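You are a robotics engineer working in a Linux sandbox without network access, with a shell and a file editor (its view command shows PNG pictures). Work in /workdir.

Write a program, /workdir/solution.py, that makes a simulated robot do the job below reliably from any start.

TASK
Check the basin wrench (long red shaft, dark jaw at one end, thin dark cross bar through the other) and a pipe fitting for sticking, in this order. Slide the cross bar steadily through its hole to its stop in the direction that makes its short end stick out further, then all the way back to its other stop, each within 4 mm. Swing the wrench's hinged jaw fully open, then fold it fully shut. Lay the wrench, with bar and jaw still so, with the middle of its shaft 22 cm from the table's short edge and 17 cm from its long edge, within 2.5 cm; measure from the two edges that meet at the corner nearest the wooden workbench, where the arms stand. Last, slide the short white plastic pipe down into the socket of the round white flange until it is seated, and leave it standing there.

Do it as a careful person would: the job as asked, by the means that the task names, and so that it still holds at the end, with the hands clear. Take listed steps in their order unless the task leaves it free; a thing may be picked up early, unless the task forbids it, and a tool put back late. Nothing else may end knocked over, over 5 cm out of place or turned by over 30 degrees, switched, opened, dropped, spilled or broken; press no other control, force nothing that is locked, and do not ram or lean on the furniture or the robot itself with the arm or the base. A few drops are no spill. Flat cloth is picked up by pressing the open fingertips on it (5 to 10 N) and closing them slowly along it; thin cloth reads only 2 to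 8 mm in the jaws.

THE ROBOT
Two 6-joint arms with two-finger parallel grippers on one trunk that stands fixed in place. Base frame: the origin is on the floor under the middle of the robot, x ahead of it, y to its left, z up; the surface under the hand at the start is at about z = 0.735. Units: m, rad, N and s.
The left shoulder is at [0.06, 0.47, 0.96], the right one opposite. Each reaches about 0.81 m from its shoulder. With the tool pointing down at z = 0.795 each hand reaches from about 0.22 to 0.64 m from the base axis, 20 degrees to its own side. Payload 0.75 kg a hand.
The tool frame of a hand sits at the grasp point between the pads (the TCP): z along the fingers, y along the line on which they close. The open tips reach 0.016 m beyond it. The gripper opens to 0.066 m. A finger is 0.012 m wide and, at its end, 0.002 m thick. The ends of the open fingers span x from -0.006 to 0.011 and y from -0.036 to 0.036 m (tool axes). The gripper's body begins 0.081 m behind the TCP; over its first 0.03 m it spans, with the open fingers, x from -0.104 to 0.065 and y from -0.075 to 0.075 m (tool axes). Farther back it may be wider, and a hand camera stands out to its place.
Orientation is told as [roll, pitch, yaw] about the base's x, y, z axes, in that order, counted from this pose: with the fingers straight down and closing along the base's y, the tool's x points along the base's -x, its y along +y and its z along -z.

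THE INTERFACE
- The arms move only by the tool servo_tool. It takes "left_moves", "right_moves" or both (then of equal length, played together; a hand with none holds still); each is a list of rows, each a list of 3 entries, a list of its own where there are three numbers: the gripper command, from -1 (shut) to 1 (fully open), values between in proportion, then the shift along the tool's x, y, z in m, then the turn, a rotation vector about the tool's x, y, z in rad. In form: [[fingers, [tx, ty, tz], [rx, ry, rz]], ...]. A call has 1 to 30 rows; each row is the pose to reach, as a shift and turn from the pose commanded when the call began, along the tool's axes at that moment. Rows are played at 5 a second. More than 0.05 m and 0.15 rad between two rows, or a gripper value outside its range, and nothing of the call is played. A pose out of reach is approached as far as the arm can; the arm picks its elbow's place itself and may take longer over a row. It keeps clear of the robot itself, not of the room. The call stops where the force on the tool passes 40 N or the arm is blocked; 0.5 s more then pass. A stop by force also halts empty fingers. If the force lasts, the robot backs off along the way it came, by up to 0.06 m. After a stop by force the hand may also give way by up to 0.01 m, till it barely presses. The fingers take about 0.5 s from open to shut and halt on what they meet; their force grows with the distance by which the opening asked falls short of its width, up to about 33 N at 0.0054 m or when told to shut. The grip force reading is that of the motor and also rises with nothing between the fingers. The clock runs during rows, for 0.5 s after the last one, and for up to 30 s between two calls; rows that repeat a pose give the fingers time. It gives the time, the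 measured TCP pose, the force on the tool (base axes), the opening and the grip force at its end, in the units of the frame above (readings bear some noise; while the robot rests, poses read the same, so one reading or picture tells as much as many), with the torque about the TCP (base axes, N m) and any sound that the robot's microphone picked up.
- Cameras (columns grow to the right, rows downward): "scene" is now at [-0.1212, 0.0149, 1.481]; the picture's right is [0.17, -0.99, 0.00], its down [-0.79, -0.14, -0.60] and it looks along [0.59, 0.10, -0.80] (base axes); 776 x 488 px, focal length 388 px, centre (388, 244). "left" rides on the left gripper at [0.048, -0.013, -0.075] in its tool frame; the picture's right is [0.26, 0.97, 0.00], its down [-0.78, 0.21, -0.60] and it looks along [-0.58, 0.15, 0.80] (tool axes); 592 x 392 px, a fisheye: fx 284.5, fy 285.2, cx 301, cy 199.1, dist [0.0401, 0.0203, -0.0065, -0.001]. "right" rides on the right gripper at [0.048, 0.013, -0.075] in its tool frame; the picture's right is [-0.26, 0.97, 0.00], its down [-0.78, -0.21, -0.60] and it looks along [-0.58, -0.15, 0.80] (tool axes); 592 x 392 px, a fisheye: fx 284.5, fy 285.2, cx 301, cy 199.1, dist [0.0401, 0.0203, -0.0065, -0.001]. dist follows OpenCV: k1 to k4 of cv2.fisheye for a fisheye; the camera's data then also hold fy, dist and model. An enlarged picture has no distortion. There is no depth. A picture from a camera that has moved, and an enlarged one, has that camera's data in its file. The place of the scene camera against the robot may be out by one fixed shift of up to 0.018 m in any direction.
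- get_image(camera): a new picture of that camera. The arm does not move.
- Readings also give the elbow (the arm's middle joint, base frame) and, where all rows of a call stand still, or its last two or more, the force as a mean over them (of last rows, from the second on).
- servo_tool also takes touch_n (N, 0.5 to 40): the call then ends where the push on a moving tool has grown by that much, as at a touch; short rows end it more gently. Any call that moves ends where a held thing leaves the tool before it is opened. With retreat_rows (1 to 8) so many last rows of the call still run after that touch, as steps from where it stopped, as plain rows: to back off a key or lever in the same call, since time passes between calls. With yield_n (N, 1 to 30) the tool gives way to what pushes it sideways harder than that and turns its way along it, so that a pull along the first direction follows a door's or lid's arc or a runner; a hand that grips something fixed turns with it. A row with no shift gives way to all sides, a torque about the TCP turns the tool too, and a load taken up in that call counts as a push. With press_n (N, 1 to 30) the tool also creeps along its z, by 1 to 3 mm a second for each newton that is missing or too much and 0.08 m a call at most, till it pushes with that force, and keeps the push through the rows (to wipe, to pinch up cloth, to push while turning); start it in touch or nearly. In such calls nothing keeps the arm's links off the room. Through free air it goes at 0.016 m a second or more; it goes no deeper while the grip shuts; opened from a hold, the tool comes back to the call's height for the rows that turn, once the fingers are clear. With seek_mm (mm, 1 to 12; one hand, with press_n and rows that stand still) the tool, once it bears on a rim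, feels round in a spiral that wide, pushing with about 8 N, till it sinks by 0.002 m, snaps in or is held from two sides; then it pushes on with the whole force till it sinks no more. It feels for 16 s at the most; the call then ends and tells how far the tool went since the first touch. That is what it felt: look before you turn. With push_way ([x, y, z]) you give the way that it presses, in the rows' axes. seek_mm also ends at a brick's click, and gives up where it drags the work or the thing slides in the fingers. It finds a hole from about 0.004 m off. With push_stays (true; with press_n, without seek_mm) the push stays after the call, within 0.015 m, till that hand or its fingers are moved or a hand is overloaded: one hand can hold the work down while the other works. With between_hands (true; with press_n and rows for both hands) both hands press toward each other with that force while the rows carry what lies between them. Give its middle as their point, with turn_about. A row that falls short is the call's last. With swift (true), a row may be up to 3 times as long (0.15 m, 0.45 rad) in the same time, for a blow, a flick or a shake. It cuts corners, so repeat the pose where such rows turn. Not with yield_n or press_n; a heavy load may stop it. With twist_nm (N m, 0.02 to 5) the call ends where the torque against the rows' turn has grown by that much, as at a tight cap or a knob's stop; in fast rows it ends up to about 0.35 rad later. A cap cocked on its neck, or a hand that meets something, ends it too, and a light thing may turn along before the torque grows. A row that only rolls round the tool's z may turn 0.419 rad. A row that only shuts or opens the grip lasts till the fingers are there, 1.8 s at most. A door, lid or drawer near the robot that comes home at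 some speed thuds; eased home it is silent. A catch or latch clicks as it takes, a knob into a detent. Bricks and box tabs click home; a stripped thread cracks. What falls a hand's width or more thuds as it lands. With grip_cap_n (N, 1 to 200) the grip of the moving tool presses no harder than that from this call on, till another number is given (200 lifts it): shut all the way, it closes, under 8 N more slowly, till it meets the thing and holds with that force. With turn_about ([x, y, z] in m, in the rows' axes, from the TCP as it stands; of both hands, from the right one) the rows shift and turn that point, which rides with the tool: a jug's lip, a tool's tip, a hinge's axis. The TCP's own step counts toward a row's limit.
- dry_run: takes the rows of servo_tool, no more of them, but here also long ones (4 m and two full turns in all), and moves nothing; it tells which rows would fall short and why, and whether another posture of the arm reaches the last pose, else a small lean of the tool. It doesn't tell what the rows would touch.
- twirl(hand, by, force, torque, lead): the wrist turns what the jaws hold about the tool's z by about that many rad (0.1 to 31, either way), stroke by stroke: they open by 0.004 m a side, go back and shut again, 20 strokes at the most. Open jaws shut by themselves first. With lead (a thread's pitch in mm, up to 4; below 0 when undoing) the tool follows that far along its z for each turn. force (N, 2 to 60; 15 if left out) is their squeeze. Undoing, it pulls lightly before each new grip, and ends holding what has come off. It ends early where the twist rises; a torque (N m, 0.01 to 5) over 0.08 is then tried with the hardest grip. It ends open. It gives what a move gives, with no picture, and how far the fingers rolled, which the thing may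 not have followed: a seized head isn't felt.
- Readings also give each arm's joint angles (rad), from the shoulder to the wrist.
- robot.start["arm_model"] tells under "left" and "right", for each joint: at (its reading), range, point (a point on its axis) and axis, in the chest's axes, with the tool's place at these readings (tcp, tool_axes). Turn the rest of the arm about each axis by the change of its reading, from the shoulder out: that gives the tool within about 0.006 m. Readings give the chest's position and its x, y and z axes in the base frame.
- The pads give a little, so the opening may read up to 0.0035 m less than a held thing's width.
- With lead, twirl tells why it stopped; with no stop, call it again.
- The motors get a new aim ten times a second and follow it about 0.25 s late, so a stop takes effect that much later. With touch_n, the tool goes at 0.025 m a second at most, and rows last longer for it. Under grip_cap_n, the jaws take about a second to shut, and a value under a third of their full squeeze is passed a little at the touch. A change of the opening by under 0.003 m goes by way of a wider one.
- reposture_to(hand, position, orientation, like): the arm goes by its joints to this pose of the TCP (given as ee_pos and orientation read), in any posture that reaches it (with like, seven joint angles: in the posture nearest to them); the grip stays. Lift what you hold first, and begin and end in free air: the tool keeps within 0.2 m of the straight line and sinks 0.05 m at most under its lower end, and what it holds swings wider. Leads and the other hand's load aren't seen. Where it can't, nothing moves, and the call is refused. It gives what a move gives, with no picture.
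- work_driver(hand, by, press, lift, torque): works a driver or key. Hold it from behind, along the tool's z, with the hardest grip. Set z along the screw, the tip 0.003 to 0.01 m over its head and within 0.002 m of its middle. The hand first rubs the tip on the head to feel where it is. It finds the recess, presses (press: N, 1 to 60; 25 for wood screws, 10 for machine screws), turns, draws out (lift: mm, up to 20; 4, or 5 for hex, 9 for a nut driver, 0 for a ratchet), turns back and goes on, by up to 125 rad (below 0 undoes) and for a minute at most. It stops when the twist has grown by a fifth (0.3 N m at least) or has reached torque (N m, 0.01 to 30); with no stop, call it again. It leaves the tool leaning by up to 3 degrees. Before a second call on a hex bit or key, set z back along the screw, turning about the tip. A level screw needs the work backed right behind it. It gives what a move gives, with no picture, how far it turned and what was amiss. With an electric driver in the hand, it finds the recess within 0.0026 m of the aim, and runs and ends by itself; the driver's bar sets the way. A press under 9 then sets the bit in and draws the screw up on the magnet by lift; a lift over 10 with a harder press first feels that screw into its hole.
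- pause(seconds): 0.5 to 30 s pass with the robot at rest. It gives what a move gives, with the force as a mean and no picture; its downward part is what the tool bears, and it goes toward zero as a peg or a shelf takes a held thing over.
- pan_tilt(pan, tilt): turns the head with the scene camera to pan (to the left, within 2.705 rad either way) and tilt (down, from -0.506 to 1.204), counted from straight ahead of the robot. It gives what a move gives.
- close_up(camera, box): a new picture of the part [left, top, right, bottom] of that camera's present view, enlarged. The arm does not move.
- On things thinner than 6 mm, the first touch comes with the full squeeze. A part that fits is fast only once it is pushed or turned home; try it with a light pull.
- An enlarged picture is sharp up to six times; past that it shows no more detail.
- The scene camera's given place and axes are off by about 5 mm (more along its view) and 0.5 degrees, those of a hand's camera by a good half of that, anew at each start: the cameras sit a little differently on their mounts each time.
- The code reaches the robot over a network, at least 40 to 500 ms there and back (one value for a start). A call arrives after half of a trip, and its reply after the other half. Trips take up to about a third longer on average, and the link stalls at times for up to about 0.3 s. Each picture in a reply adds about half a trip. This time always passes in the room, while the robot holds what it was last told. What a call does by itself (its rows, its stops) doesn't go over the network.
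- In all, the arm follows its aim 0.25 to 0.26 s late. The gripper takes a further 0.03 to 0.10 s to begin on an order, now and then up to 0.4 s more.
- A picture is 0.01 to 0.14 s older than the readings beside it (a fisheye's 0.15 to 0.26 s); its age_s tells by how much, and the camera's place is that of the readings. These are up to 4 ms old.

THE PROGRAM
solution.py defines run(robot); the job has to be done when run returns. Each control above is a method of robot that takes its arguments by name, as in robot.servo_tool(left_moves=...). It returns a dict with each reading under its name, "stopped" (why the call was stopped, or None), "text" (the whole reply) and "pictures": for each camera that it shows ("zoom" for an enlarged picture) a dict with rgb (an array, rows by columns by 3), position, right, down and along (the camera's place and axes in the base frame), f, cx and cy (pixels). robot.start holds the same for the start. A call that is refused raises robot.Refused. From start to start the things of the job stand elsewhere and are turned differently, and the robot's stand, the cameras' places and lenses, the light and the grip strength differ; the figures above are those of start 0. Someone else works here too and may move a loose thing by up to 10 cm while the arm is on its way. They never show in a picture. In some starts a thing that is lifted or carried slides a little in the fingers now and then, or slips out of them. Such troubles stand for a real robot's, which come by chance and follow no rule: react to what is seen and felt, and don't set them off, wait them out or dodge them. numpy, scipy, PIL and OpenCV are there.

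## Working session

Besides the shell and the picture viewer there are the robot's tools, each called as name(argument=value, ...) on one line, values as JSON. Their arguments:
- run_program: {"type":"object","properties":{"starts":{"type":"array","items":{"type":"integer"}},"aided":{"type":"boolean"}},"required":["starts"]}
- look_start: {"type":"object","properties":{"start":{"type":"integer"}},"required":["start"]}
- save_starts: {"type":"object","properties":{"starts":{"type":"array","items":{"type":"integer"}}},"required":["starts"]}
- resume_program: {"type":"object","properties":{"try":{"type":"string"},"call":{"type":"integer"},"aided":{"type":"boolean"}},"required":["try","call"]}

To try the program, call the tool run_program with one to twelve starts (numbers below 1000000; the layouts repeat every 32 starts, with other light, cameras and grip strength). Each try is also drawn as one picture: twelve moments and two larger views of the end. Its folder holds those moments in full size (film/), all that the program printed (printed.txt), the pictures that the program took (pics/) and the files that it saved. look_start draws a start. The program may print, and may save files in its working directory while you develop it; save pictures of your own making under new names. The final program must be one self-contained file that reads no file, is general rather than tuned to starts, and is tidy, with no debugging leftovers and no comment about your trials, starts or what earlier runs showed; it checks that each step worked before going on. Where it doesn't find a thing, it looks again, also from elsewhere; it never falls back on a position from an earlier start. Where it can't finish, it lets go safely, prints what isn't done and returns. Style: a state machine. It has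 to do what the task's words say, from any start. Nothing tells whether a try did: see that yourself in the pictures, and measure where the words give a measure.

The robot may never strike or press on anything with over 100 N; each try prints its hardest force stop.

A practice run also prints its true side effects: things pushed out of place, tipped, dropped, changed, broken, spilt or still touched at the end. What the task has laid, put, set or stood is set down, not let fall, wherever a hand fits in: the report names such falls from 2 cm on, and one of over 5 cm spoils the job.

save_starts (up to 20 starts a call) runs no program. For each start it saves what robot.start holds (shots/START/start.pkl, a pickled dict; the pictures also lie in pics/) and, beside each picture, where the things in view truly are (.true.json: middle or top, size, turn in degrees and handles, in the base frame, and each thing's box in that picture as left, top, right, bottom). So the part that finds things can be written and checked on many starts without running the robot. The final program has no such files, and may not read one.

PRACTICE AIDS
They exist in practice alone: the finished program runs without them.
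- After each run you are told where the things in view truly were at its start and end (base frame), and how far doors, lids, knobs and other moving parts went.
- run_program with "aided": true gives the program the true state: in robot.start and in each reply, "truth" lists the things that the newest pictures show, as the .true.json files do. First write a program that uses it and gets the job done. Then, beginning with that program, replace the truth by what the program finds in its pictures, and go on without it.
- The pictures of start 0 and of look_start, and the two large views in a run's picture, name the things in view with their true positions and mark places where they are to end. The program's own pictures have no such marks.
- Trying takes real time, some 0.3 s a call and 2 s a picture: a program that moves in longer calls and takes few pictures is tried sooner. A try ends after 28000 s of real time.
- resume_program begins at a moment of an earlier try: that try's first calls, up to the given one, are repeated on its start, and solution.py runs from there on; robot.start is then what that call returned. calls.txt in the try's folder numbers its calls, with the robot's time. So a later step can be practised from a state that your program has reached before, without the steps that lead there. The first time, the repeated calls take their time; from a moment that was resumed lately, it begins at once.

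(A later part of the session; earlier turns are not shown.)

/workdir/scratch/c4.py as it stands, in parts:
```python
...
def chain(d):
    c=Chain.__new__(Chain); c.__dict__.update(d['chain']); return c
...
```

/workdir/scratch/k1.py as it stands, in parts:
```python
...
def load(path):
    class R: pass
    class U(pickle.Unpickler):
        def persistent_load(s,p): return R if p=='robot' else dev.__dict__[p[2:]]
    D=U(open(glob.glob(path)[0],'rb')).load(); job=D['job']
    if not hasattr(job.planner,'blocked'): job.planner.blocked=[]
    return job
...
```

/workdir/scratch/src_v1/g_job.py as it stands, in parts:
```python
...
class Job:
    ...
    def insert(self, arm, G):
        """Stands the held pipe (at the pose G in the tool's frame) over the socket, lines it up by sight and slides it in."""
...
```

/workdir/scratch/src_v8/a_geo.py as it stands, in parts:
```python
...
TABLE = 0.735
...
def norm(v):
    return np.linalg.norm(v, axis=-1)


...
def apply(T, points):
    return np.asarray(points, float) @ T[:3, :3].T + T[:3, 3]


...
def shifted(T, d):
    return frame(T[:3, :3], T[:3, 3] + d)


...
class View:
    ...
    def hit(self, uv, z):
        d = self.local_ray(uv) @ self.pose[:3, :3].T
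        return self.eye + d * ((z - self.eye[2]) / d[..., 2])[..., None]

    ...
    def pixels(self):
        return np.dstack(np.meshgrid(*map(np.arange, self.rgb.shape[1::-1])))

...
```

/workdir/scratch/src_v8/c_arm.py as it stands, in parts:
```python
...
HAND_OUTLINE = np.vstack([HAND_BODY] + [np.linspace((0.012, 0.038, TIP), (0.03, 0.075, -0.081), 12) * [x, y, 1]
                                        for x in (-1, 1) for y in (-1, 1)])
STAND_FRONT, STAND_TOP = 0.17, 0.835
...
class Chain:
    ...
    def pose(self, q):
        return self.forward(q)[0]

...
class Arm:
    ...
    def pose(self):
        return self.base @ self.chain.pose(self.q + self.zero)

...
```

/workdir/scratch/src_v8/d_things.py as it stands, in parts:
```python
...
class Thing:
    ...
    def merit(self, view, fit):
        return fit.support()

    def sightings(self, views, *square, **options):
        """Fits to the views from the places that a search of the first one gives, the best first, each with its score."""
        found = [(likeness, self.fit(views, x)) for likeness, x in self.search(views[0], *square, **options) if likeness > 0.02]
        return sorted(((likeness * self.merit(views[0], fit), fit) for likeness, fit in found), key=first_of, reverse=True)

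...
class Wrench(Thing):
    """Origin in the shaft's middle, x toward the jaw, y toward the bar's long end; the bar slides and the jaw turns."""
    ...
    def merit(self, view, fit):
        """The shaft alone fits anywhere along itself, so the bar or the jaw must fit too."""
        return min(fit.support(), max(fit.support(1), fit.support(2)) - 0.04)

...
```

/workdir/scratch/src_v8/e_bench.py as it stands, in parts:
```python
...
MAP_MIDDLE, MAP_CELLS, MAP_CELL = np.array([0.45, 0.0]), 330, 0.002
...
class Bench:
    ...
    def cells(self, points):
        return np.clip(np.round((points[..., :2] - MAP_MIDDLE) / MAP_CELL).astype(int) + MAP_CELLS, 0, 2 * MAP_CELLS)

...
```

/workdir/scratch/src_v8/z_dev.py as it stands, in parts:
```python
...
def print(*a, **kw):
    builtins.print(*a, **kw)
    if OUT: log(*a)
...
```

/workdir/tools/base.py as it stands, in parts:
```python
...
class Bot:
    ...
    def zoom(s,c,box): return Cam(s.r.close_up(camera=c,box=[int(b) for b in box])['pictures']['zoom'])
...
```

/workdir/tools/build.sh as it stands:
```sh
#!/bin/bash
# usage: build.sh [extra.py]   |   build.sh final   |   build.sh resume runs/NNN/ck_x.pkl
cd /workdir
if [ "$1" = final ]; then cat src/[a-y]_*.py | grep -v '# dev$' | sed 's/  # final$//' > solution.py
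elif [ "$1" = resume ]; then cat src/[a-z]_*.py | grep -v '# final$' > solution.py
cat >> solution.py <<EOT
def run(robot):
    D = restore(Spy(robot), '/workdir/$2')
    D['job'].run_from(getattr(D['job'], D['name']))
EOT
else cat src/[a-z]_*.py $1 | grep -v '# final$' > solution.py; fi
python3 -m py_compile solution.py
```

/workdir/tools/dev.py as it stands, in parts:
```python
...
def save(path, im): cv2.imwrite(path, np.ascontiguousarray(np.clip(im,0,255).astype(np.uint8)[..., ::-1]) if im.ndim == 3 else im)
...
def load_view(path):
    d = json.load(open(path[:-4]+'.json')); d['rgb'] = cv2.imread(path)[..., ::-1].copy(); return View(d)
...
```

View /workdir/scratch/v1.png

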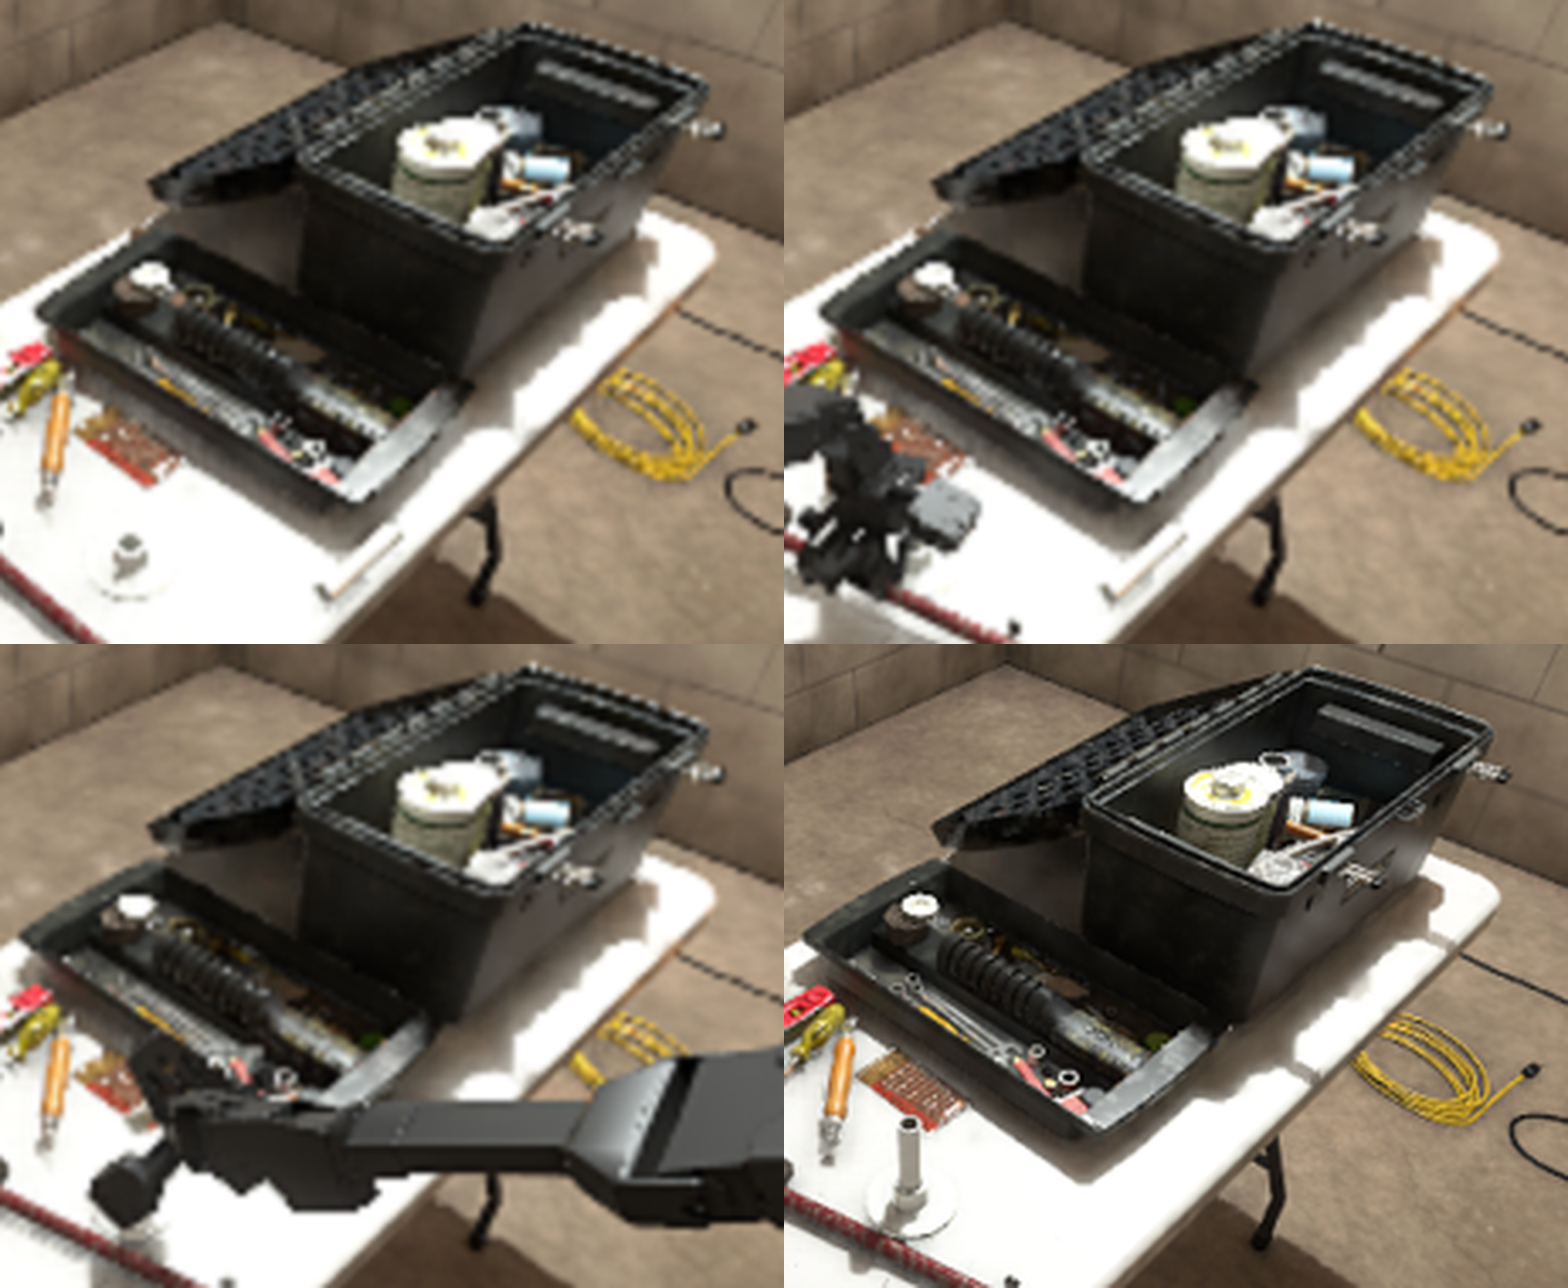

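```bash
cd /workdir; tools/build.sh; sed -n '128,160p' runs/049_start200/calls.txt | tr '\n' ';'; cat tools/sum.sh tools/brief.sh; cat scratch/k1.py | head -30; cat dev.py 2>/dev/null | head -5; python3 -c "import dev; print(dev.__file__)"
```

```text
128 278.8 s servo_tool;129 278.9 s close_up;130 281.3 s servo_tool;131 282.5 s servo_tool;132 283.8 s servo_tool;133 285.1 s servo_tool;134 286.4 s servo_tool;135 288.1 s servo_tool;136 290.2 s servo_tool;137 297.0 s servo_tool;138 300.4 s servo_tool;139 301.5 s servo_tool;140 301.7 s close_up;141 305.1 s servo_tool;142 306.6 s servo_tool;143 307.6 s servo_tool;144 308.9 s servo_tool;145 311.6 s servo_tool;146 314.3 s servo_tool;147 317.4 s servo_tool;148 319.3 s servo_tool;149 322.2 s servo_tool;150 322.3 s close_up;151 323.8 s servo_tool;152 325.5 s servo_tool;153 327.4 s servo_tool;154 329.1 s servo_tool;155 330.9 s servo_tool;156 337.7 s servo_tool;157 340.4 s servo_tool;158 340.5 s close_up;159 340.8 s close_up;#!/bin/bash
for d in "$@"; do for r in /workdir/runs/$d*; do echo "#### $(basename $r)"; f=$r/out.txt; [ -f $f ] || f=$r/printed.txt; grep -E "^(==|Trouble|plan|room|berth|Not|The job|Traceback|.*Error)" $f | grep -v -E "^== (set_up|calibrate|recover)" | cut -c1-${W:-130}; done; done
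#!/bin/bash
for d in "$@"; do for r in /workdir/runs/$d*; do echo -n "$(basename $r): "; grep -E "^(==|Trouble|plan|room|berth|Not|The job|Traceback|.*Error)" $r/out.txt | awk '/^==/{sub("slide_bar_","",$2); printf "%s ",$2;next} /^plan/{for(i=2;i<=NF;i++) if($i=="left"||$i=="right"){printf "(%s %s%s) ",substr($2,1,1),$(i-1),substr($i,1,1)};next} /^(berth|room)/{printf "[%s %s] ",$1,$2;next} {printf "<%s> ",substr($0,1,110)}' | sed 's/set_up calibrate survey//'; echo; done; done
import sys; sys.path.insert(0,'tools')
import dev
from dev import *
def load(path):
    class R: pass
    class U(pickle.Unpickler):
        def persistent_load(s,p): return R if p=='robot' else dev.__dict__[p[2:]]
    D=U(open(glob.glob(path)[0],'rb')).load(); job=D['job']
    if not hasattr(job.planner,'blocked'): job.planner.blocked=[]
    return job
if __name__=='__main__':
    job=load(sys.argv[1]); p=job.planner
    t=time.time(); c,b=p.berth(job.flange_home); print(c,(b[:2]-job.bench.goal[:2])*1000,np.degrees(b[3]),p.passages(job.wrench,b),time.time()-t)
    for yaw in np.arange(-1.2,1.3,0.2):
        x=np.r_[job.bench.goal[:2],job.wrench.x[2],job.wrench.x[3]+yaw,job.wrench.x[4:]]; d=job.wrench.discs(x,top=False)
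        print(round(np.degrees(x[3])),'clut %.1f exp %.1f flange %.1f pipe %.1f'%(job.bench.clutter_gap(d)*1000,job.bench.exposure(d),disc_gap(d,job.flange.discs())*1000,disc_gap(d,job.pipe.discs())*1000),[(round(float(a),2),b) for a,b in p.passages(job.wrench,x)])Traceback (most recent call last):
  File "<string>", line 1, in <module>
    import dev; print(dev.__file__)
    ^^^^^^^^^^
ModuleNotFoundError: No module named 'dev'
```

run_program(starts=[200,206,207], aided=true)

```text
start 200: the program ran to its end; ended at 373 s after 178 calls; force stops 0; side effects: emery strip tipped; emery strip was pushed out of place; picture: runs/050_start200/film.png
truly, at the start (base frame, m): wrench cross bar middle [0.275, 0.003, 0.744], slid to 0.008 (shut 0.0, open 0.03); wrench jaw middle [0.494, 0.17, 0.746], turned to 0.2 degrees (shut 0.0, open 60.0); basin wrench middle [0.386, 0.075, 0.745], turned 46.0 degrees; white pipe stub middle [0.456, -0.203, 0.746], turned 134.0 degrees; socket flange middle [0.462, 0.018, 0.751], turned 44.0 degrees; bagged supply tube middle [0.379, 0.251, 0.745], turned 43.0 degrees; large roller wheel middle [0.537, 0.104, 0.747], turned to 0.7 degrees (shut 0.0, open 360.0); brad box middle [0.604, 0.317, 0.746], turned 108.0 degrees; spline roller middle [0.625, 0.099, 0.747], turned -3.0 degrees; torpedo level middle [0.683, 0.198, 0.747], turned 136.0 degrees; solder spool middle [0.681, 0.29, 0.756], turned 5.0 degrees; midget wrench pouch middle [0.622, 0.021, 0.738], turned 44.0 degrees; large screwdriver middle [0.639, 0.158, 0.748], turned 153.0 degrees; small roller wheel middle [0.713, 0.095, 0.747], turned to 0.4 degrees (shut 0.0, open 360.0); bagged drain plug middle [0.765, 0.209, 0.775], turned -45.0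 degrees; rubber eraser block middle [0.552, -0.177, 0.747], turned 35.0 degrees
truly, at the end (base frame, m): wrench cross bar middle [0.317, -0.046, 0.744], slid to 0.0002 (shut 0.0, open 0.03); wrench jaw middle [0.494, 0.166, 0.746], turned to -0.0 degrees (shut 0.0, open 60.0); basin wrench middle [0.413, 0.047, 0.745], turned 61.0 degrees; folding table top [0.778, -0.141, 0.735], turned -45.0 degrees; white pipe stub middle [0.468, 0.018, 0.796], turned 106.0 degrees; socket flange middle [0.468, 0.018, 0.751], turned 44.0 degrees; bagged supply tube middle [0.379, 0.251, 0.745], turned 43.0 degrees
truly, parts that move: wrench cross bar slides from 0 (shut) to 30 (open) mm: 8 at the start, -0 to 30 on the way, 0.2 at the end; wrench jaw turns from 0 (shut) to 60 (open) degrees: 0.2 at the start, -0 to 60 on the way, -0 at the end; large roller wheel turns from 0 (shut) to 360 (open) degrees: 0.7 at the start, 0.7 to 0.7 on the way, 0.7 at the end; small roller wheel turns from 0 (shut) to 360 (open) degrees: 0.4 at the start, 0.4 to 0.4 on the way, 0.4 at the end
The job is done.

start 206: the program ran to its end; ended at 352 s after 179 calls; force stops 0; side effects: none; picture: runs/050_start206/film.png
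truly, at the start (base frame, m): wrench cross bar middle [0.267, 0.042, 0.744], slid to 0.008 (shut 0.0, open 0.03); wrench jaw middle [0.486, 0.209, 0.746], turned to 0.2 degrees (shut 0.0, open 60.0); basin wrench middle [0.378, 0.113, 0.745], turned 46.0 degrees; white pipe stub middle [0.325, -0.073, 0.746], turned 134.0 degrees; socket flange middle [0.449, 0.015, 0.751], turned 45.0 degrees; bagged supply tube middle [0.379, 0.251, 0.745], turned 43.0 degrees; large roller wheel middle [0.537, 0.104, 0.747], turned to 0.7 degrees (shut 0.0, open 360.0); rubber eraser block middle [0.552, -0.177, 0.747], turned 35.0 degrees; brad box middle [0.604, 0.317, 0.746], turned 108.0 degrees; square key middle [0.58, -0.175, 0.742], turned -56.0 degrees; carpenter pencil middle [0.604, -0.139, 0.741], turned 27.0 degrees; rubber stopper middle [0.574, -0.202, 0.746], turned 45.0 degrees; midget wrench pouch middle [0.622, 0.021, 0.738], turned 44.0 degrees; brass slug middle [0.6, -0.157, 0.741], turned 45.0 degrees; steel coupler middle [0.604, -0.177, 0.744], turned 45.0 degrees; spline roller middle [0.625, 0.099, 0.747], turned -3.0 degrees
truly, at the end (base frame, m): wrench cross bar middle [0.284, 0.055, 0.744], slid to 0.0 (shut 0.0, open 0.03); wrench jaw middle [0.56, 0.055, 0.746], turned to -0.0 degrees (shut 0.0, open 60.0); basin wrench middle [0.416, 0.041, 0.745], turned 11.0 degrees; folding table top [0.778, -0.141, 0.735], turned -45.0 degrees; white pipe stub middle [0.441, -0.021, 0.796], turned -65.0 degrees; socket flange middle [0.441, -0.02, 0.751], turned 45.0 degrees; bagged supply tube middle [0.379, 0.251, 0.745], turned 43.0 degrees
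truly, parts that move: wrench cross bar slides from 0 (shut) to 30 (open) mm: 8 at the start, -0 to 30 on the way, 0 at the end; wrench jaw turns from 0 (shut) to 60 (open) degrees: 0.2 at the start, -0 to 60 on the way, -0 at the end; large roller wheel turns from 0 (shut) to 360 (open) degrees: 0.7 at the start, 0.7 to 0.7 on the way, 0.7 at the end; small roller wheel turns from 0 (shut) to 360 (open) degrees: 0.4 at the start, 0.4 to 0.4 on the way, 0.4 at the end; left tool box latch turns from 0 (shut) to 100 (open) degrees: 84 at the start, 84 to 84 on the way, 84 at the end
The job is done.

start 207: the program ran to its end; ended at 62 s after 37 calls; force stops 0; side effects: none; picture: runs/050_start207/film.png
truly, at the start (base frame, m): wrench cross bar middle [0.239, 0.049, 0.744], slid to 0.008 (shut 0.0, open 0.03); wrench jaw middle [0.458, 0.216, 0.746], turned to 0.2 degrees (shut 0.0, open 60.0); basin wrench middle [0.35, 0.121, 0.745], turned 46.0 degrees; white pipe stub middle [0.301, -0.054, 0.746], turned -72.0 degrees; socket flange middle [0.512, -0.052, 0.751], turned 42.0 degrees; bagged supply tube middle [0.379, 0.251, 0.745], turned 43.0 degrees; brad box middle [0.604, 0.318, 0.746], turned 108.0 degrees; large roller wheel middle [0.537, 0.104, 0.747], turned to 0.7 degrees (shut 0.0, open 360.0); rubber eraser block middle [0.552, -0.177, 0.747], turned 35.0 degrees; solder spool middle [0.681, 0.29, 0.756], turned 5.0 degrees; square key middle [0.58, -0.175, 0.742], turned -56.0 degrees; rubber stopper middle [0.574, -0.202, 0.746], turned 45.0 degrees; carpenter pencil middle [0.604, -0.139, 0.741], turned 27.0 degrees; torpedo level middle [0.683, 0.199, 0.747], turned 136.0 degrees; spline roller middle [0.625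, 0.1, 0.747], turned -3.0 degrees; steel coupler middle [0.604, -0.176, 0.744], turned 45.0 degrees
truly, at the end (base frame, m): wrench cross bar middle [0.239, 0.049, 0.744], slid to 0.008 (shut 0.0, open 0.03); wrench jaw middle [0.458, 0.216, 0.746], turned to 0.2 degrees (shut 0.0, open 60.0); basin wrench middle [0.35, 0.121, 0.745], turned 46.0 degrees; folding table top [0.778, -0.141, 0.735], turned -45.0 degrees; white pipe stub middle [0.301, -0.054, 0.746], turned -72.0 degrees; socket flange middle [0.512, -0.052, 0.751], turned 42.0 degrees; bagged supply tube middle [0.379, 0.251, 0.745], turned 43.0 degrees
truly, parts that move: wrench cross bar slides from 0 (shut) to 30 (open) mm: 8 at the start, 8 to 8 on the way, 8 at the end; wrench jaw turns from 0 (shut) to 60 (open) degrees: 0.2 at the start, 0.2 to 0.2 on the way, 0.2 at the end; large roller wheel turns from 0 (shut) to 360 (open) degrees: 0.7 at the start, 0.7 to 0.7 on the way, 0.7 at the end
Trouble: the wrench is not found
Trouble: the wrench is not found
Trouble: the wrench is not found
Trouble: the wrench is not found
Trouble: the wrench is not found
Trouble: the wrench is not found
Trouble: the wrench is not found
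Not done: slide the cross bar out to its stop; slide the cross bar back to its other stop; swing the jaw open and fold it shut; lay the wrench at its place; check that the bar and the jaw have stayed at their stops; seat the pipe in the flange
```

```bash
cd /workdir; head -8 runs/050_start207/out.txt | cut -c1-260; echo; sed -n '/== seat_pipe/,$p' runs/050_start200/out.txt | cut -c1-220; python3 - <<'EOF'
from PIL import Image
P='runs/050_start207/pics/%03d_zoom.png'
import glob
fs=sorted(glob.glob('runs/050_start207/pics/*zoom.png'))[:4]
ims=[Image.open(f) for f in fs]
W=max(i.size[0] for i in ims); H=max(i.size[1] for i in ims)
o=Image.new('RGB',(2*W,2*H))
for k,i in enumerate(ims): o.paste(i,((k%2)*W,(k//2)*H))
o.save('scratch/v1.png')
EOF
```

```text
== set_up W 350,121,745 y46 t0 | 0.008 | 0.2 | P 301,-54,746 y-72 t0 | F 512,-52,751 y42 t0
   find basin wrench [(0.24, 0.46, [0.324, 0.121]), (0.22, 0.46, [0.317, 0.115]), (0.13, 0.4, [0.677, 0.175]), (0.12, 0.4, [0.309, 0.107]), (0.11, 0.41, [0.678, 0.171])]
Trouble: the wrench is not found
== recover W 350,121,745 y46 t0 | 0.008 | 0.2 | P 301,-54,746 y-72 t0 | F 512,-52,751 y42 t0
== set_up W 350,121,745 y46 t0 | 0.008 | 0.2 | P 301,-54,746 y-72 t0 | F 512,-52,751 y42 t0
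   find basin wrench [(0.22, 0.46, [0.324, 0.117]), (0.19, 0.5, [0.308, 0.102]), (0.13, 0.4, [0.269, 0.06]), (0.11, 0.38, [0.274, 0.065]), (0.09, 0.44, [0.663, 0.182])]
Trouble: the wrench is not found
== recover W 350,121,745 y46 t0 | 0.008 | 0.2 | P 301,-54,746 y-72 t0 | F 512,-52,751 y42 t0

== seat_pipe W 413,47,745 y61 t0 | 0.0002 | -0.0 | P 456,-203,746 y134 t0 | F 469,14,751 y45 t0
plan white pipe 0 0.48 right [ 49.  45.  89. -38.  57. 120.]
   track white pipe [(0.21, 0.78, [-1.0, 2.0, 0.0, 4.0])]
   down [-1.4  1.3 -0.2  0.1  1.9 -2.3]
   down [ 0.2  1.4  0.2  2.3 -2.   1.1]
   down [-0.8  0.4 -0.8  0.4  3.7  1.2]
   held 0.0198 [-0.5  0.2 -1.5 -1.1 -1.4 -0.8] W 413,47,745 y61 t0 | 0.0002 | -0.0 | P 456,-204,746 y134 t1 | F 469,14,751 y45 t0
== find_socket W 413,47,745 y61 t0 | 0.0002 | -0.0 | P 488,23,838 y7 t89 | F 469,14,751 y45 t0
   pipe [  2.3  -0.    0.7 -10.2  -4.7] 0.97
   socket [-0.2  0.9 -2.2] [0.86, 0.82]
   off [17.8  7.8 18.6]  P 486,24,840 y9 t89 | F 469,14,751 y45 t0
== enter_socket W 413,47,745 y61 t0 | 0.0002 | -0.0 | P 486,24,840 y9 t89 | F 469,14,751 y45 t0
   weave [-0.4  0.9 -0.5]  P 481,21,819 y19 t76 | F 471,18,751 y44 t0
   weave [ 0.9  1.4 -3.4]  P 482,22,816 y19 t75 | F 470,17,751 y43 t0
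== push_home W 413,47,745 y61 t0 | 0.0002 | -0.0 | P 482,22,816 y19 t75 | F 470,17,751 y43 t0
   in [ 0.1  1.  -1.  -1.2  5.   0.5] W 413,47,745 y61 t0 | 0.0002 | -0.0 | P 469,18,806 y-3 t89 | F 468,18,751 y43 t0
   in [-0.9  1.3  1.  -2.3 -7.   3.6] W 413,47,745 y61 t0 | 0.0002 | -0.0 | P 468,18,796 y148 t90 | F 468,18,751 y44 t0
   socket [-2.3  2.   1.2] [0.77, 0.94]
== check_all W 413,47,745 y61 t0 | 0.0002 | -0.0 | P 468,18,796 y106 t90 | F 468,18,751 y44 t0
   stands [462.4   4.5  -0.3  -2.   14.9] [0.88, 0.86, 1.0]
   track basin wrench [(0.5, 0.79, [0.0, 0.0, 0.0, 0.0])]
   parts [0.65, 0.85, 0.94] [0.1 0.1 0.  1.  0.3 9.7] slide 0.0 jaw -0.2 -0.8 0.94
off goal [1.  6.2]
The job is done.
```

View /workdir/scratch/v1.png

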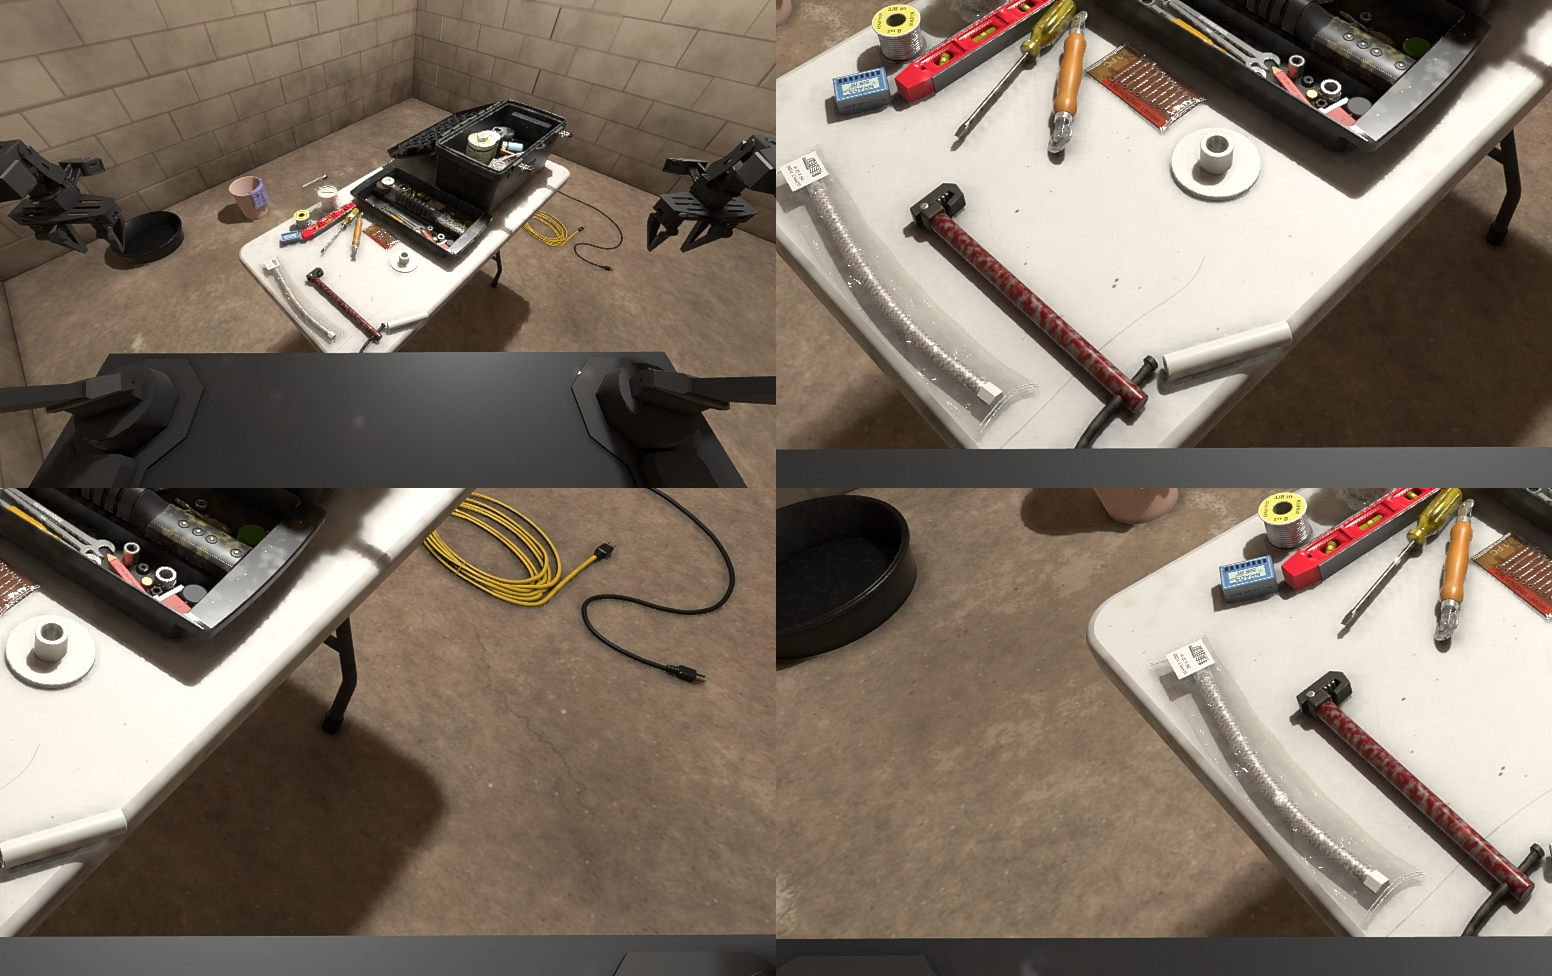

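```bash
cd /workdir; cat tools/dev.py; ls runs | wc -l; ls runs | cut -c1-3 | uniq -c | tail -22 | tr '\n' ' '; df -h /workdir | tail -1
```

```text
import sys, glob, json, os
for _f in sorted(glob.glob('/workdir/src/[a-z]_*.py')): exec(compile(''.join('\n' if l.endswith('# final\n') else l for l in open(_f)), _f, 'exec'))
def save(path, im): cv2.imwrite(path, np.ascontiguousarray(np.clip(im,0,255).astype(np.uint8)[..., ::-1]) if im.ndim == 3 else im)
def grid(ims, cols, w=None):
    if w: ims = [cv2.resize(i, (w, int(i.shape[0]*w/i.shape[1])), interpolation=cv2.INTER_AREA) for i in ims]
    H = max(i.shape[0] for i in ims); W = max(i.shape[1] for i in ims); rows = (len(ims)+cols-1)//cols
    out = np.zeros((H*rows, W*cols, 3), np.uint8)
    for k, i in enumerate(ims):
        if i.ndim == 2: i = np.dstack([i]*3)
        out[k//cols*H:k//cols*H+i.shape[0], k%cols*W:k%cols*W+i.shape[1]] = i
    return out
def load_view(path):
    d = json.load(open(path[:-4]+'.json')); d['rgb'] = cv2.imread(path)[..., ::-1].copy(); return View(d)
def ortho(view, T, xr, yr, res):
    xs = np.arange(xr[0], xr[1], res); ys = np.arange(yr[1], yr[0], -res); A, B = np.meshgrid(xs, ys)
    uv = view.project(apply(T, np.dstack([A, B, 0*A]))).astype(np.float32)
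    return cv2.remap(view.rgb, uv[..., 0], uv[..., 1], cv2.INTER_CUBIC)
def marks(view, fit, v=0, scale=1):
    im = cv2.resize(view.rgb, None, fx=scale, fy=scale, interpolation=cv2.INTER_CUBIC)
    for m, h in zip(fit.marks, fit.hit):
        if m[0] == v: cv2.circle(im, tuple(((m[1:3]+0.5)*scale*8-4).astype(int).tolist()), 8, (0, 255, 0) if h > 0.4 else (0, 80, 255), -1, cv2.LINE_AA, 3)
    return im
def crop(im, uv, m=20, size=400):
    lo = uv.min(0)-m; hi = uv.max(0)+m; c = (lo+hi)/2; s = (hi-lo).max()
    M = np.array([[size/s, 0, size/2-c[0]*size/s], [0, size/s, size/2-c[1]*size/s]])
    return cv2.warpAffine(im, M, (size, size), flags=cv2.INTER_CUBIC)
def views_of(run, key='views'):
    D = pickle.load(open(f'/workdir/runs/{run}/log.pkl','rb')); out = []
    for d in D[key]:
        v = View.__new__(View); v.__dict__.update(d); v.white = whiteness(v.rgb); out.append(v)
    return out, D

_PICS = {}
def records(run, kind=None, name=None):
    """Kept records of a run, with their views loaded."""
    run = sorted(glob.glob(f'/workdir/runs/{run}*'))[0]
    out = []
    if run not in _PICS:
        _PICS[run] = [(p, json.load(open(p[:-4] + '.json'))) for p in sorted(glob.glob(run + '/pics/*zoom.png'))]
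    for r in pickle.load(open(run + '/log.pkl', 'rb')):
        if (kind and r['kind'] != kind) or (name and r.get('name') != name): continue
        views = []
        for m in r['views']:
            v = View.__new__(View); v.__dict__.update(m); v.features = None; v.rgb = None
            for p, j in _PICS[run]:
                if abs(j['f'] - m['f']) < 0.2 and norm(np.array(j['position']) - m['told'][:3, 3]) < 0.0003 and norm(np.array(j['along']) - m['told'][:3, 2]) < 0.002:
                    rgb = cv2.imread(p)[..., ::-1].copy()
                    if int(rgb.astype(np.int64).sum()) == m['sum']: v.rgb, v.path = rgb, p; break
            if v.rgb is None: continue
            if m['blind'] is not None: v.blind = np.unpackbits(m['blind'])[:v.rgb[..., 0].size].reshape(v.rgb.shape[:2]) > 0
            views.append(v)
        out.append({**r, 'views': views, 'run': os.path.basename(run)})
    return out
134
      1 029       3 030       4 031       8 032       1 033       1 034       6 035       1 036       1 037       1 038       1 039       1 040       1 041       1 042       1 043       8 044      12 045       9 046       1 047      12 048      12 049       3 050 /dev/vda        252G   14G   68G  17% /
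```

```bash
cd /workdir; cat > scratch/m1.py <<'EOF'
import sys; sys.path.insert(0,'tools')
from dev import *
import dev
dev.log = lambda *a: None
runs = sys.argv[1:] 
seen=set()
for run in sorted(sum((glob.glob('runs/%s*'%r) for r in runs), [])):
    s = run.split('start')[1]
    fs = sorted(glob.glob(run+'/pics/*zoom.png'))[:4]
    if s in seen or len(fs)<4: continue
    seen.add(s)
    v = load_view(fs[1])
    if v.told[2,3] < 1.3: continue
    out=[]
    for lift in (-0.016, 0, 0.016):
        v.pose = shifted(v.told, Z*lift)
        v.blind = v.hit(v.pixels(), STAND_TOP)[..., 0] < STAND_FRONT + 0.005
        w = Wrench()
        t=time.time()
        f = w.sightings([v], np.array([0.43,0,0]), 0.25)
        best = f[0]
        other = [g for g in f if norm(g[1].x[:2]-best[1].x[:2])>0.1]
        out.append('%.2f/%.2f (%.2f)' % (best[0], w.merit(v,best[1]), other[0][0] if other else 0))
    print(run[5:], *out, best[1].x[:2].round(2), '%.1fs'%(time.time()-t), flush=True)
EOF
(python3 scratch/m1.py 049 048 > scratch/m1a.txt &  python3 scratch/m1.py 044 045 046 > scratch/m1b.txt; wait); cat scratch/m1a.txt scratch/m1b.txt
```

```text
048_start100 0.18/0.37 (0.10) 0.27/0.49 (0.11) 0.34/0.66 (0.16) [0.35 0.08] 2.2s
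048_start101 0.27/0.45 (0.00) 0.34/0.56 (0.00) 0.36/0.66 (0.00) [ 0.38 -0.11] 2.2s
048_start102 0.26/0.46 (0.09) 0.40/0.67 (0.11) 0.41/0.74 (0.00) [0.36 0.13] 2.3s
048_start103 0.23/0.45 (0.00) 0.27/0.49 (0.00) 0.37/0.70 (0.00) [0.37 0.07] 2.3s
048_start124 0.03/0.33 (0.00) 0.03/0.33 (0.00) 0.03/0.33 (0.00) [0.66 0.2 ] 2.3s
048_start156 0.03/0.25 (0.00) 0.03/0.21 (0.00) 0.03/0.21 (0.00) [0.66 0.2 ] 2.3s
048_start165 0.29/0.48 (0.00) 0.36/0.60 (0.00) 0.38/0.66 (0.00) [ 0.37 -0.1 ] 2.3s
048_start188 0.02/0.28 (0.00) 0.02/0.33 (0.00) 0.02/0.31 (0.00) [0.65 0.2 ] 2.3s
048_start80 0.26/0.48 (0.05) 0.33/0.60 (0.00) 0.31/0.67 (0.00) [0.42 0.08] 2.3s
048_start97 0.27/0.49 (0.10) 0.38/0.65 (0.15) 0.43/0.74 (0.09) [0.36 0.16] 2.2s
048_start98 0.23/0.41 (0.10) 0.37/0.62 (0.10) 0.44/0.76 (0.15) [0.36 0.18] 2.2s
048_start99 0.23/0.44 (0.10) 0.29/0.49 (0.07) 0.37/0.60 (0.10) [0.41 0.15] 2.2s
049_start200 0.30/0.51 (0.10) 0.39/0.64 (0.11) 0.47/0.77 (0.10) [0.38 0.06] 2.3s
049_start201 0.27/0.48 (0.00) 0.40/0.66 (0.00) 0.44/0.77 (0.00) [0.4  0.07] 2.3s
049_start202 0.30/0.50 (0.09) 0.43/0.69 (0.09) 0.42/0.76 (0.09) [0.44 0.16] 2.2s
049_start203 0.31/0.55 (0.00) 0.44/0.74 (0.00) 0.35/0.67 (0.00) [0.35 0.08] 2.3s
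049_start204 0.23/0.44 (0.07) 0.28/0.49 (0.08) 0.38/0.71 (0.08) [0.36 0.13] 2.3s
049_start205 0.30/0.54 (0.09) 0.39/0.69 (0.11) 0.38/0.69 (0.09) [0.35 0.11] 2.2s
049_start206 0.33/0.55 (0.00) 0.45/0.74 (0.00) 0.42/0.74 (0.00) [0.4  0.12] 2.3s
049_start207 0.21/0.42 (0.10) 0.23/0.48 (0.14) 0.32/0.61 (0.09) [0.33 0.12] 2.3s
049_start208 0.28/0.49 (0.00) 0.43/0.69 (0.00) 0.32/0.58 (0.00) [0.42 0.08] 2.3s
049_start209 0.31/0.56 (0.00) 0.38/0.69 (0.00) 0.30/0.62 (0.00) [0.37 0.05] 2.4s
049_start210 0.30/0.56 (0.10) 0.42/0.71 (0.08) 0.45/0.80 (0.08) [0.45 0.06] 2.3s
049_start211 0.29/0.49 (0.07) 0.40/0.67 (0.08) 0.43/0.77 (0.00) [0.43 0.15] 2.3s
044_start19 0.31/0.50 (0.07) 0.42/0.68 (0.09) 0.44/0.75 (0.00) [0.41 0.14] 2.2s
044_start20 0.27/0.48 (0.08) 0.38/0.63 (0.11) 0.44/0.78 (0.09) [0.41 0.09] 2.2s
044_start21 0.34/0.58 (0.00) 0.41/0.71 (0.00) 0.33/0.61 (0.00) [0.41 0.07] 2.3s
044_start23 0.26/0.44 (0.11) 0.41/0.65 (0.11) 0.47/0.77 (0.00) [0.37 0.07] 2.3s
044_start26 0.33/0.54 (0.06) 0.43/0.70 (0.00) 0.44/0.76 (0.00) [0.39 0.08] 2.3s
044_start27 0.24/0.45 (0.06) 0.34/0.59 (0.10) 0.35/0.64 (0.08) [0.42 0.1 ] 2.3s
044_start29 0.29/0.49 (0.06) 0.40/0.68 (0.07) 0.26/0.48 (0.08) [0.36 0.1 ] 2.3s
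044_start30 0.29/0.51 (0.09) 0.36/0.59 (0.11) 0.42/0.75 (0.13) [0.37 0.11] 2.3s
045_start64 0.30/0.51 (0.00) 0.43/0.72 (0.00) 0.37/0.69 (0.00) [0.39 0.05] 2.3s
045_start65 0.29/0.49 (0.10) 0.40/0.72 (0.10) 0.30/0.61 (0.14) [0.36 0.17] 2.2s
045_start69 0.27/0.45 (0.00) 0.36/0.58 (0.00) 0.39/0.68 (0.00) [ 0.38 -0.11] 2.2s
045_start70 0.27/0.47 (0.07) 0.42/0.67 (0.08) 0.44/0.75 (0.00) [0.37 0.13] 2.2s
045_start72 0.33/0.56 (0.00) 0.43/0.74 (0.00) 0.34/0.66 (0.09) [0.4  0.08] 2.3s
045_start73 0.30/0.52 (0.06) 0.38/0.64 (0.00) 0.46/0.78 (0.00) [0.4  0.07] 2.2s
045_start74 0.33/0.56 (0.06) 0.47/0.74 (0.09) 0.41/0.73 (0.00) [0.44 0.16] 2.2s
045_start76 0.26/0.48 (0.08) 0.35/0.61 (0.09) 0.36/0.67 (0.07) [0.35 0.13] 2.2s
045_start77 0.19/0.37 (0.08) 0.29/0.51 (0.14) 0.41/0.70 (0.14) [0.35 0.09] 2.3s
045_start78 0.29/0.50 (0.07) 0.40/0.64 (0.00) 0.46/0.77 (0.00) [0.38 0.12] 2.3s
045_start89 0.29/0.49 (0.07) 0.43/0.71 (0.00) 0.40/0.72 (0.00) [0.38 0.13] 2.3s
045_start92 0.03/0.26 (0.00) 0.03/0.26 (0.00) 0.03/0.20 (0.00) [0.65 0.19] 2.2s
046_start101 0.27/0.46 (0.00) 0.36/0.59 (0.00) 0.37/0.65 (0.00) [ 0.38 -0.11] 2.3s
046_start124 0.03/0.32 (0.00) 0.03/0.31 (0.00) 0.03/0.32 (0.00) [0.66 0.2 ] 2.3s
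046_start133 0.25/0.43 (0.00) 0.30/0.50 (0.00) 0.38/0.66 (0.00) [ 0.38 -0.1 ] 2.2s
046_start156 0.03/0.27 (0.00) 0.03/0.24 (0.00) 0.03/0.21 (0.00) [0.66 0.2 ] 2.3s
046_start79 0.25/0.46 (0.00) 0.35/0.60 (0.00) 0.40/0.73 (0.00) [0.36 0.12] 2.2s
046_start80 0.28/0.52 (0.06) 0.33/0.60 (0.00) 0.31/0.67 (0.08) [0.42 0.08] 2.2s
046_start88 0.21/0.42 (0.10) 0.28/0.49 (0.07) 0.33/0.58 (0.09) [0.42 0.15] 2.3s
046_start95 0.28/0.47 (0.07) 0.41/0.64 (0.09) 0.43/0.73 (0.00) [0.4  0.13] 2.2s
```

```bash
cd /workdir; ls runs/050_start200/ck_*; cat > scratch/m2.py <<'EOF'
import sys; sys.path.insert(0,'scratch')
from k1 import *
job = load('runs/050_start200/ck_*_find_socket.pkl')
R = pickle.load(open('runs/050_start200/log.pkl','rb'))
k = [i for i,r in enumerate(R) if r['kind']=='insert'][0]
moves=[r for r in R[:k] if r['kind']=='move'][-4:]
arm = job.in_hand[0].arm; b=job.bench
pipe = apply(job.held_pipe, np.outer(np.linspace(-.055,.055,12),X))
im = np.zeros((661,661,3),np.uint8)
im[b.clutter[0][0]<0]=(90,90,90); im[b.clutter[1][0]<0]=(160,60,60)
S=3
im=cv2.resize(im,None,fx=S,fy=S,interpolation=cv2.INTER_NEAREST)
def px(p): return tuple(((np.array(p[:2])-MAP_MIDDLE)/MAP_CELL*S+MAP_CELLS*S).astype(int).tolist())
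for m in moves:
    print('move', len(m['path']), m['truth'].get('rubber eraser block',{}).get('centre'))
    for q in m['path']:
        T = arm.base@arm.chain.pose(q+arm.zero)
        P = apply(T,pipe); H=apply(T,HAND_OUTLINE)
        def g(P,r):
            c,rr=b.cells(P).T
            d=b.clutter[1][0][rr,c]-r
            i=np.argmin(np.maximum(d,P[:,2]-r-TABLE-0.07))
            return '%.0f z%.0f'%(d[i]*1000,(P[i,2]-r-TABLE)*1000)
        print('  ', (T[:3,3]*1000).round(), 'pipe', g(P,0.011), 'hand', g(H,0))
        cv2.line(im,px(P[0]),px(P[-1]),(255,255,255),2); cv2.circle(im,px(T[:3,3]),4,(0,255,0),-1)
c=px((0.48,-0.08)); im=im[c[1]-350:c[1]+350,c[0]-350:c[0]+350]
save('scratch/v1.png', im.transpose(1,0,2)[::-1,::-1])
EOF
python3 scratch/m2.py
```

```text
runs/050_start200/ck_050_survey.pkl
runs/050_start200/ck_056_slide_bar_out.pkl
runs/050_start200/ck_070_slide_bar_back.pkl
runs/050_start200/ck_084_swing_jaw.pkl
runs/050_start200/ck_101_lay_wrench.pkl
runs/050_start200/ck_138_check_wrench.pkl
runs/050_start200/ck_140_survey.pkl
runs/050_start200/ck_146_seat_pipe.pkl
runs/050_start200/ck_157_find_socket.pkl
runs/050_start200/ck_159_enter_socket.pkl
runs/050_start200/ck_165_push_home.pkl
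runs/050_start200/ck_174_check_all.pkl
move 3 [0.552, -0.177, 0.747]
   [ 436. -202.  762.] pipe 13 z6 hand -2 z20
   [ 436. -202.  759.] pipe 13 z3 hand -3 z16
   [ 436. -203.  755.] pipe 14 z-0 hand -3 z13
move 6 [0.552, -0.177, 0.747]
   [ 436. -202.  760.] pipe 14 z4 hand -3 z17
   [ 436. -202.  765.] pipe 14 z10 hand -3 z23
   [ 436. -202.  771.] pipe 14 z16 hand -3 z29
   [ 436. -202.  777.] pipe 14 z21 hand -3 z35
   [ 436. -202.  783.] pipe 14 z27 hand -3 z41
   [ 436. -202.  789.] pipe 14 z33 hand -3 z46
move 43 [0.565, -0.158, 0.747]
   [ 442. -198.  802.] pipe 5 z47 hand -4 z61
   [ 443. -196.  801.] pipe -1 z46 hand -2 z58
   [ 445. -194.  802.] pipe -8 z47 hand 2 z59
   [ 447. -191.  802.] pipe -17 z48 hand 4 z59
   [ 449. -189.  801.] pipe -24 z47 hand 7 z56
   [ 451. -186.  802.] pipe -24 z48 hand 11 z57
   [ 453. -182.  803.] pipe -23 z49 hand 13 z57
   [ 455. -179.  802.] pipe -24 z48 hand 18 z54
   [ 458. -175.  804.] pipe -22 z49 hand 12 z70
   [ 460. -171.  805.] pipe -21 z51 hand 4 z73
   [ 463. -167.  804.] pipe -25 z50 hand -3 z74
   [ 465. -162.  806.] pipe -24 z52 hand -13 z77
   [ 468. -157.  808.] pipe -18 z53 hand 2 z69
   [ 470. -152.  810.] pipe -32 z54 hand -6 z73
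   [ 472. -146.  812.] pipe -24 z55 hand -8 z77
   [ 475. -141.  814.] pipe -17 z56 hand -7 z81
   [ 477. -135.  816.] pipe -7 z56 hand -7 z86
   [ 478. -129.  815.] pipe 3 z53 hand -6 z87
   [ 479. -124.  815.] pipe 11 z50 hand -4 z89
   [ 481. -117.  817.] pipe 20 z49 hand -3 z94
   [ 483. -111.  820.] pipe 24 z76 hand 3 z98
   [ 484. -104.  822.] pipe 25 z81 hand 9 z102
   [485. -98. 824.] pipe 25 z85 hand 13 z106
   [486. -91. 827.] pipe 27 z90 hand 35 z108
   [486. -85. 829.] pipe 27 z95 hand 27 z113
   [487. -78. 834.] pipe 30 z103 hand 34 z119
   [488. -70. 843.] pipe 35 z107 hand 54 z73
   [488. -63. 848.] pipe 39 z114 hand 55 z80
   [489. -56. 856.] pipe 48 z118 hand 56 z90
   [489. -50. 861.] pipe 52 z124 hand 56 z98
   [488. -44. 867.] pipe 58 z131 hand 57 z106
   [488. -38. 869.] pipe 62 z134 hand 58 z110
   [487. -32. 871.] pipe 67 z137 hand 59 z115
   [486. -27. 873.] pipe 73 z140 hand 62 z120
   [485. -22. 875.] pipe 77 z142 hand 63 z124
   [484. -18. 873.] pipe 79 z151 hand 66 z125
   [483. -14. 872.] pipe 84 z150 hand 68 z127
   [482. -10. 870.] pipe 87 z159 hand 71 z127
   [480.  -6. 869.] pipe 93 z158 hand 73 z128
   [479.  -3. 867.] pipe 97 z156 hand 76 z128
   [478.  -0. 861.] pipe 103 z151 hand 78 z131
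   [476.   2. 859.] pipe 107 z149 hand 80 z131
   [476.   5. 860.] pipe 111 z150 hand 83 z133
move 1 [0.565, -0.158, 0.747]
   [476.   5. 860.] pipe 111 z150 hand 83 z133
```

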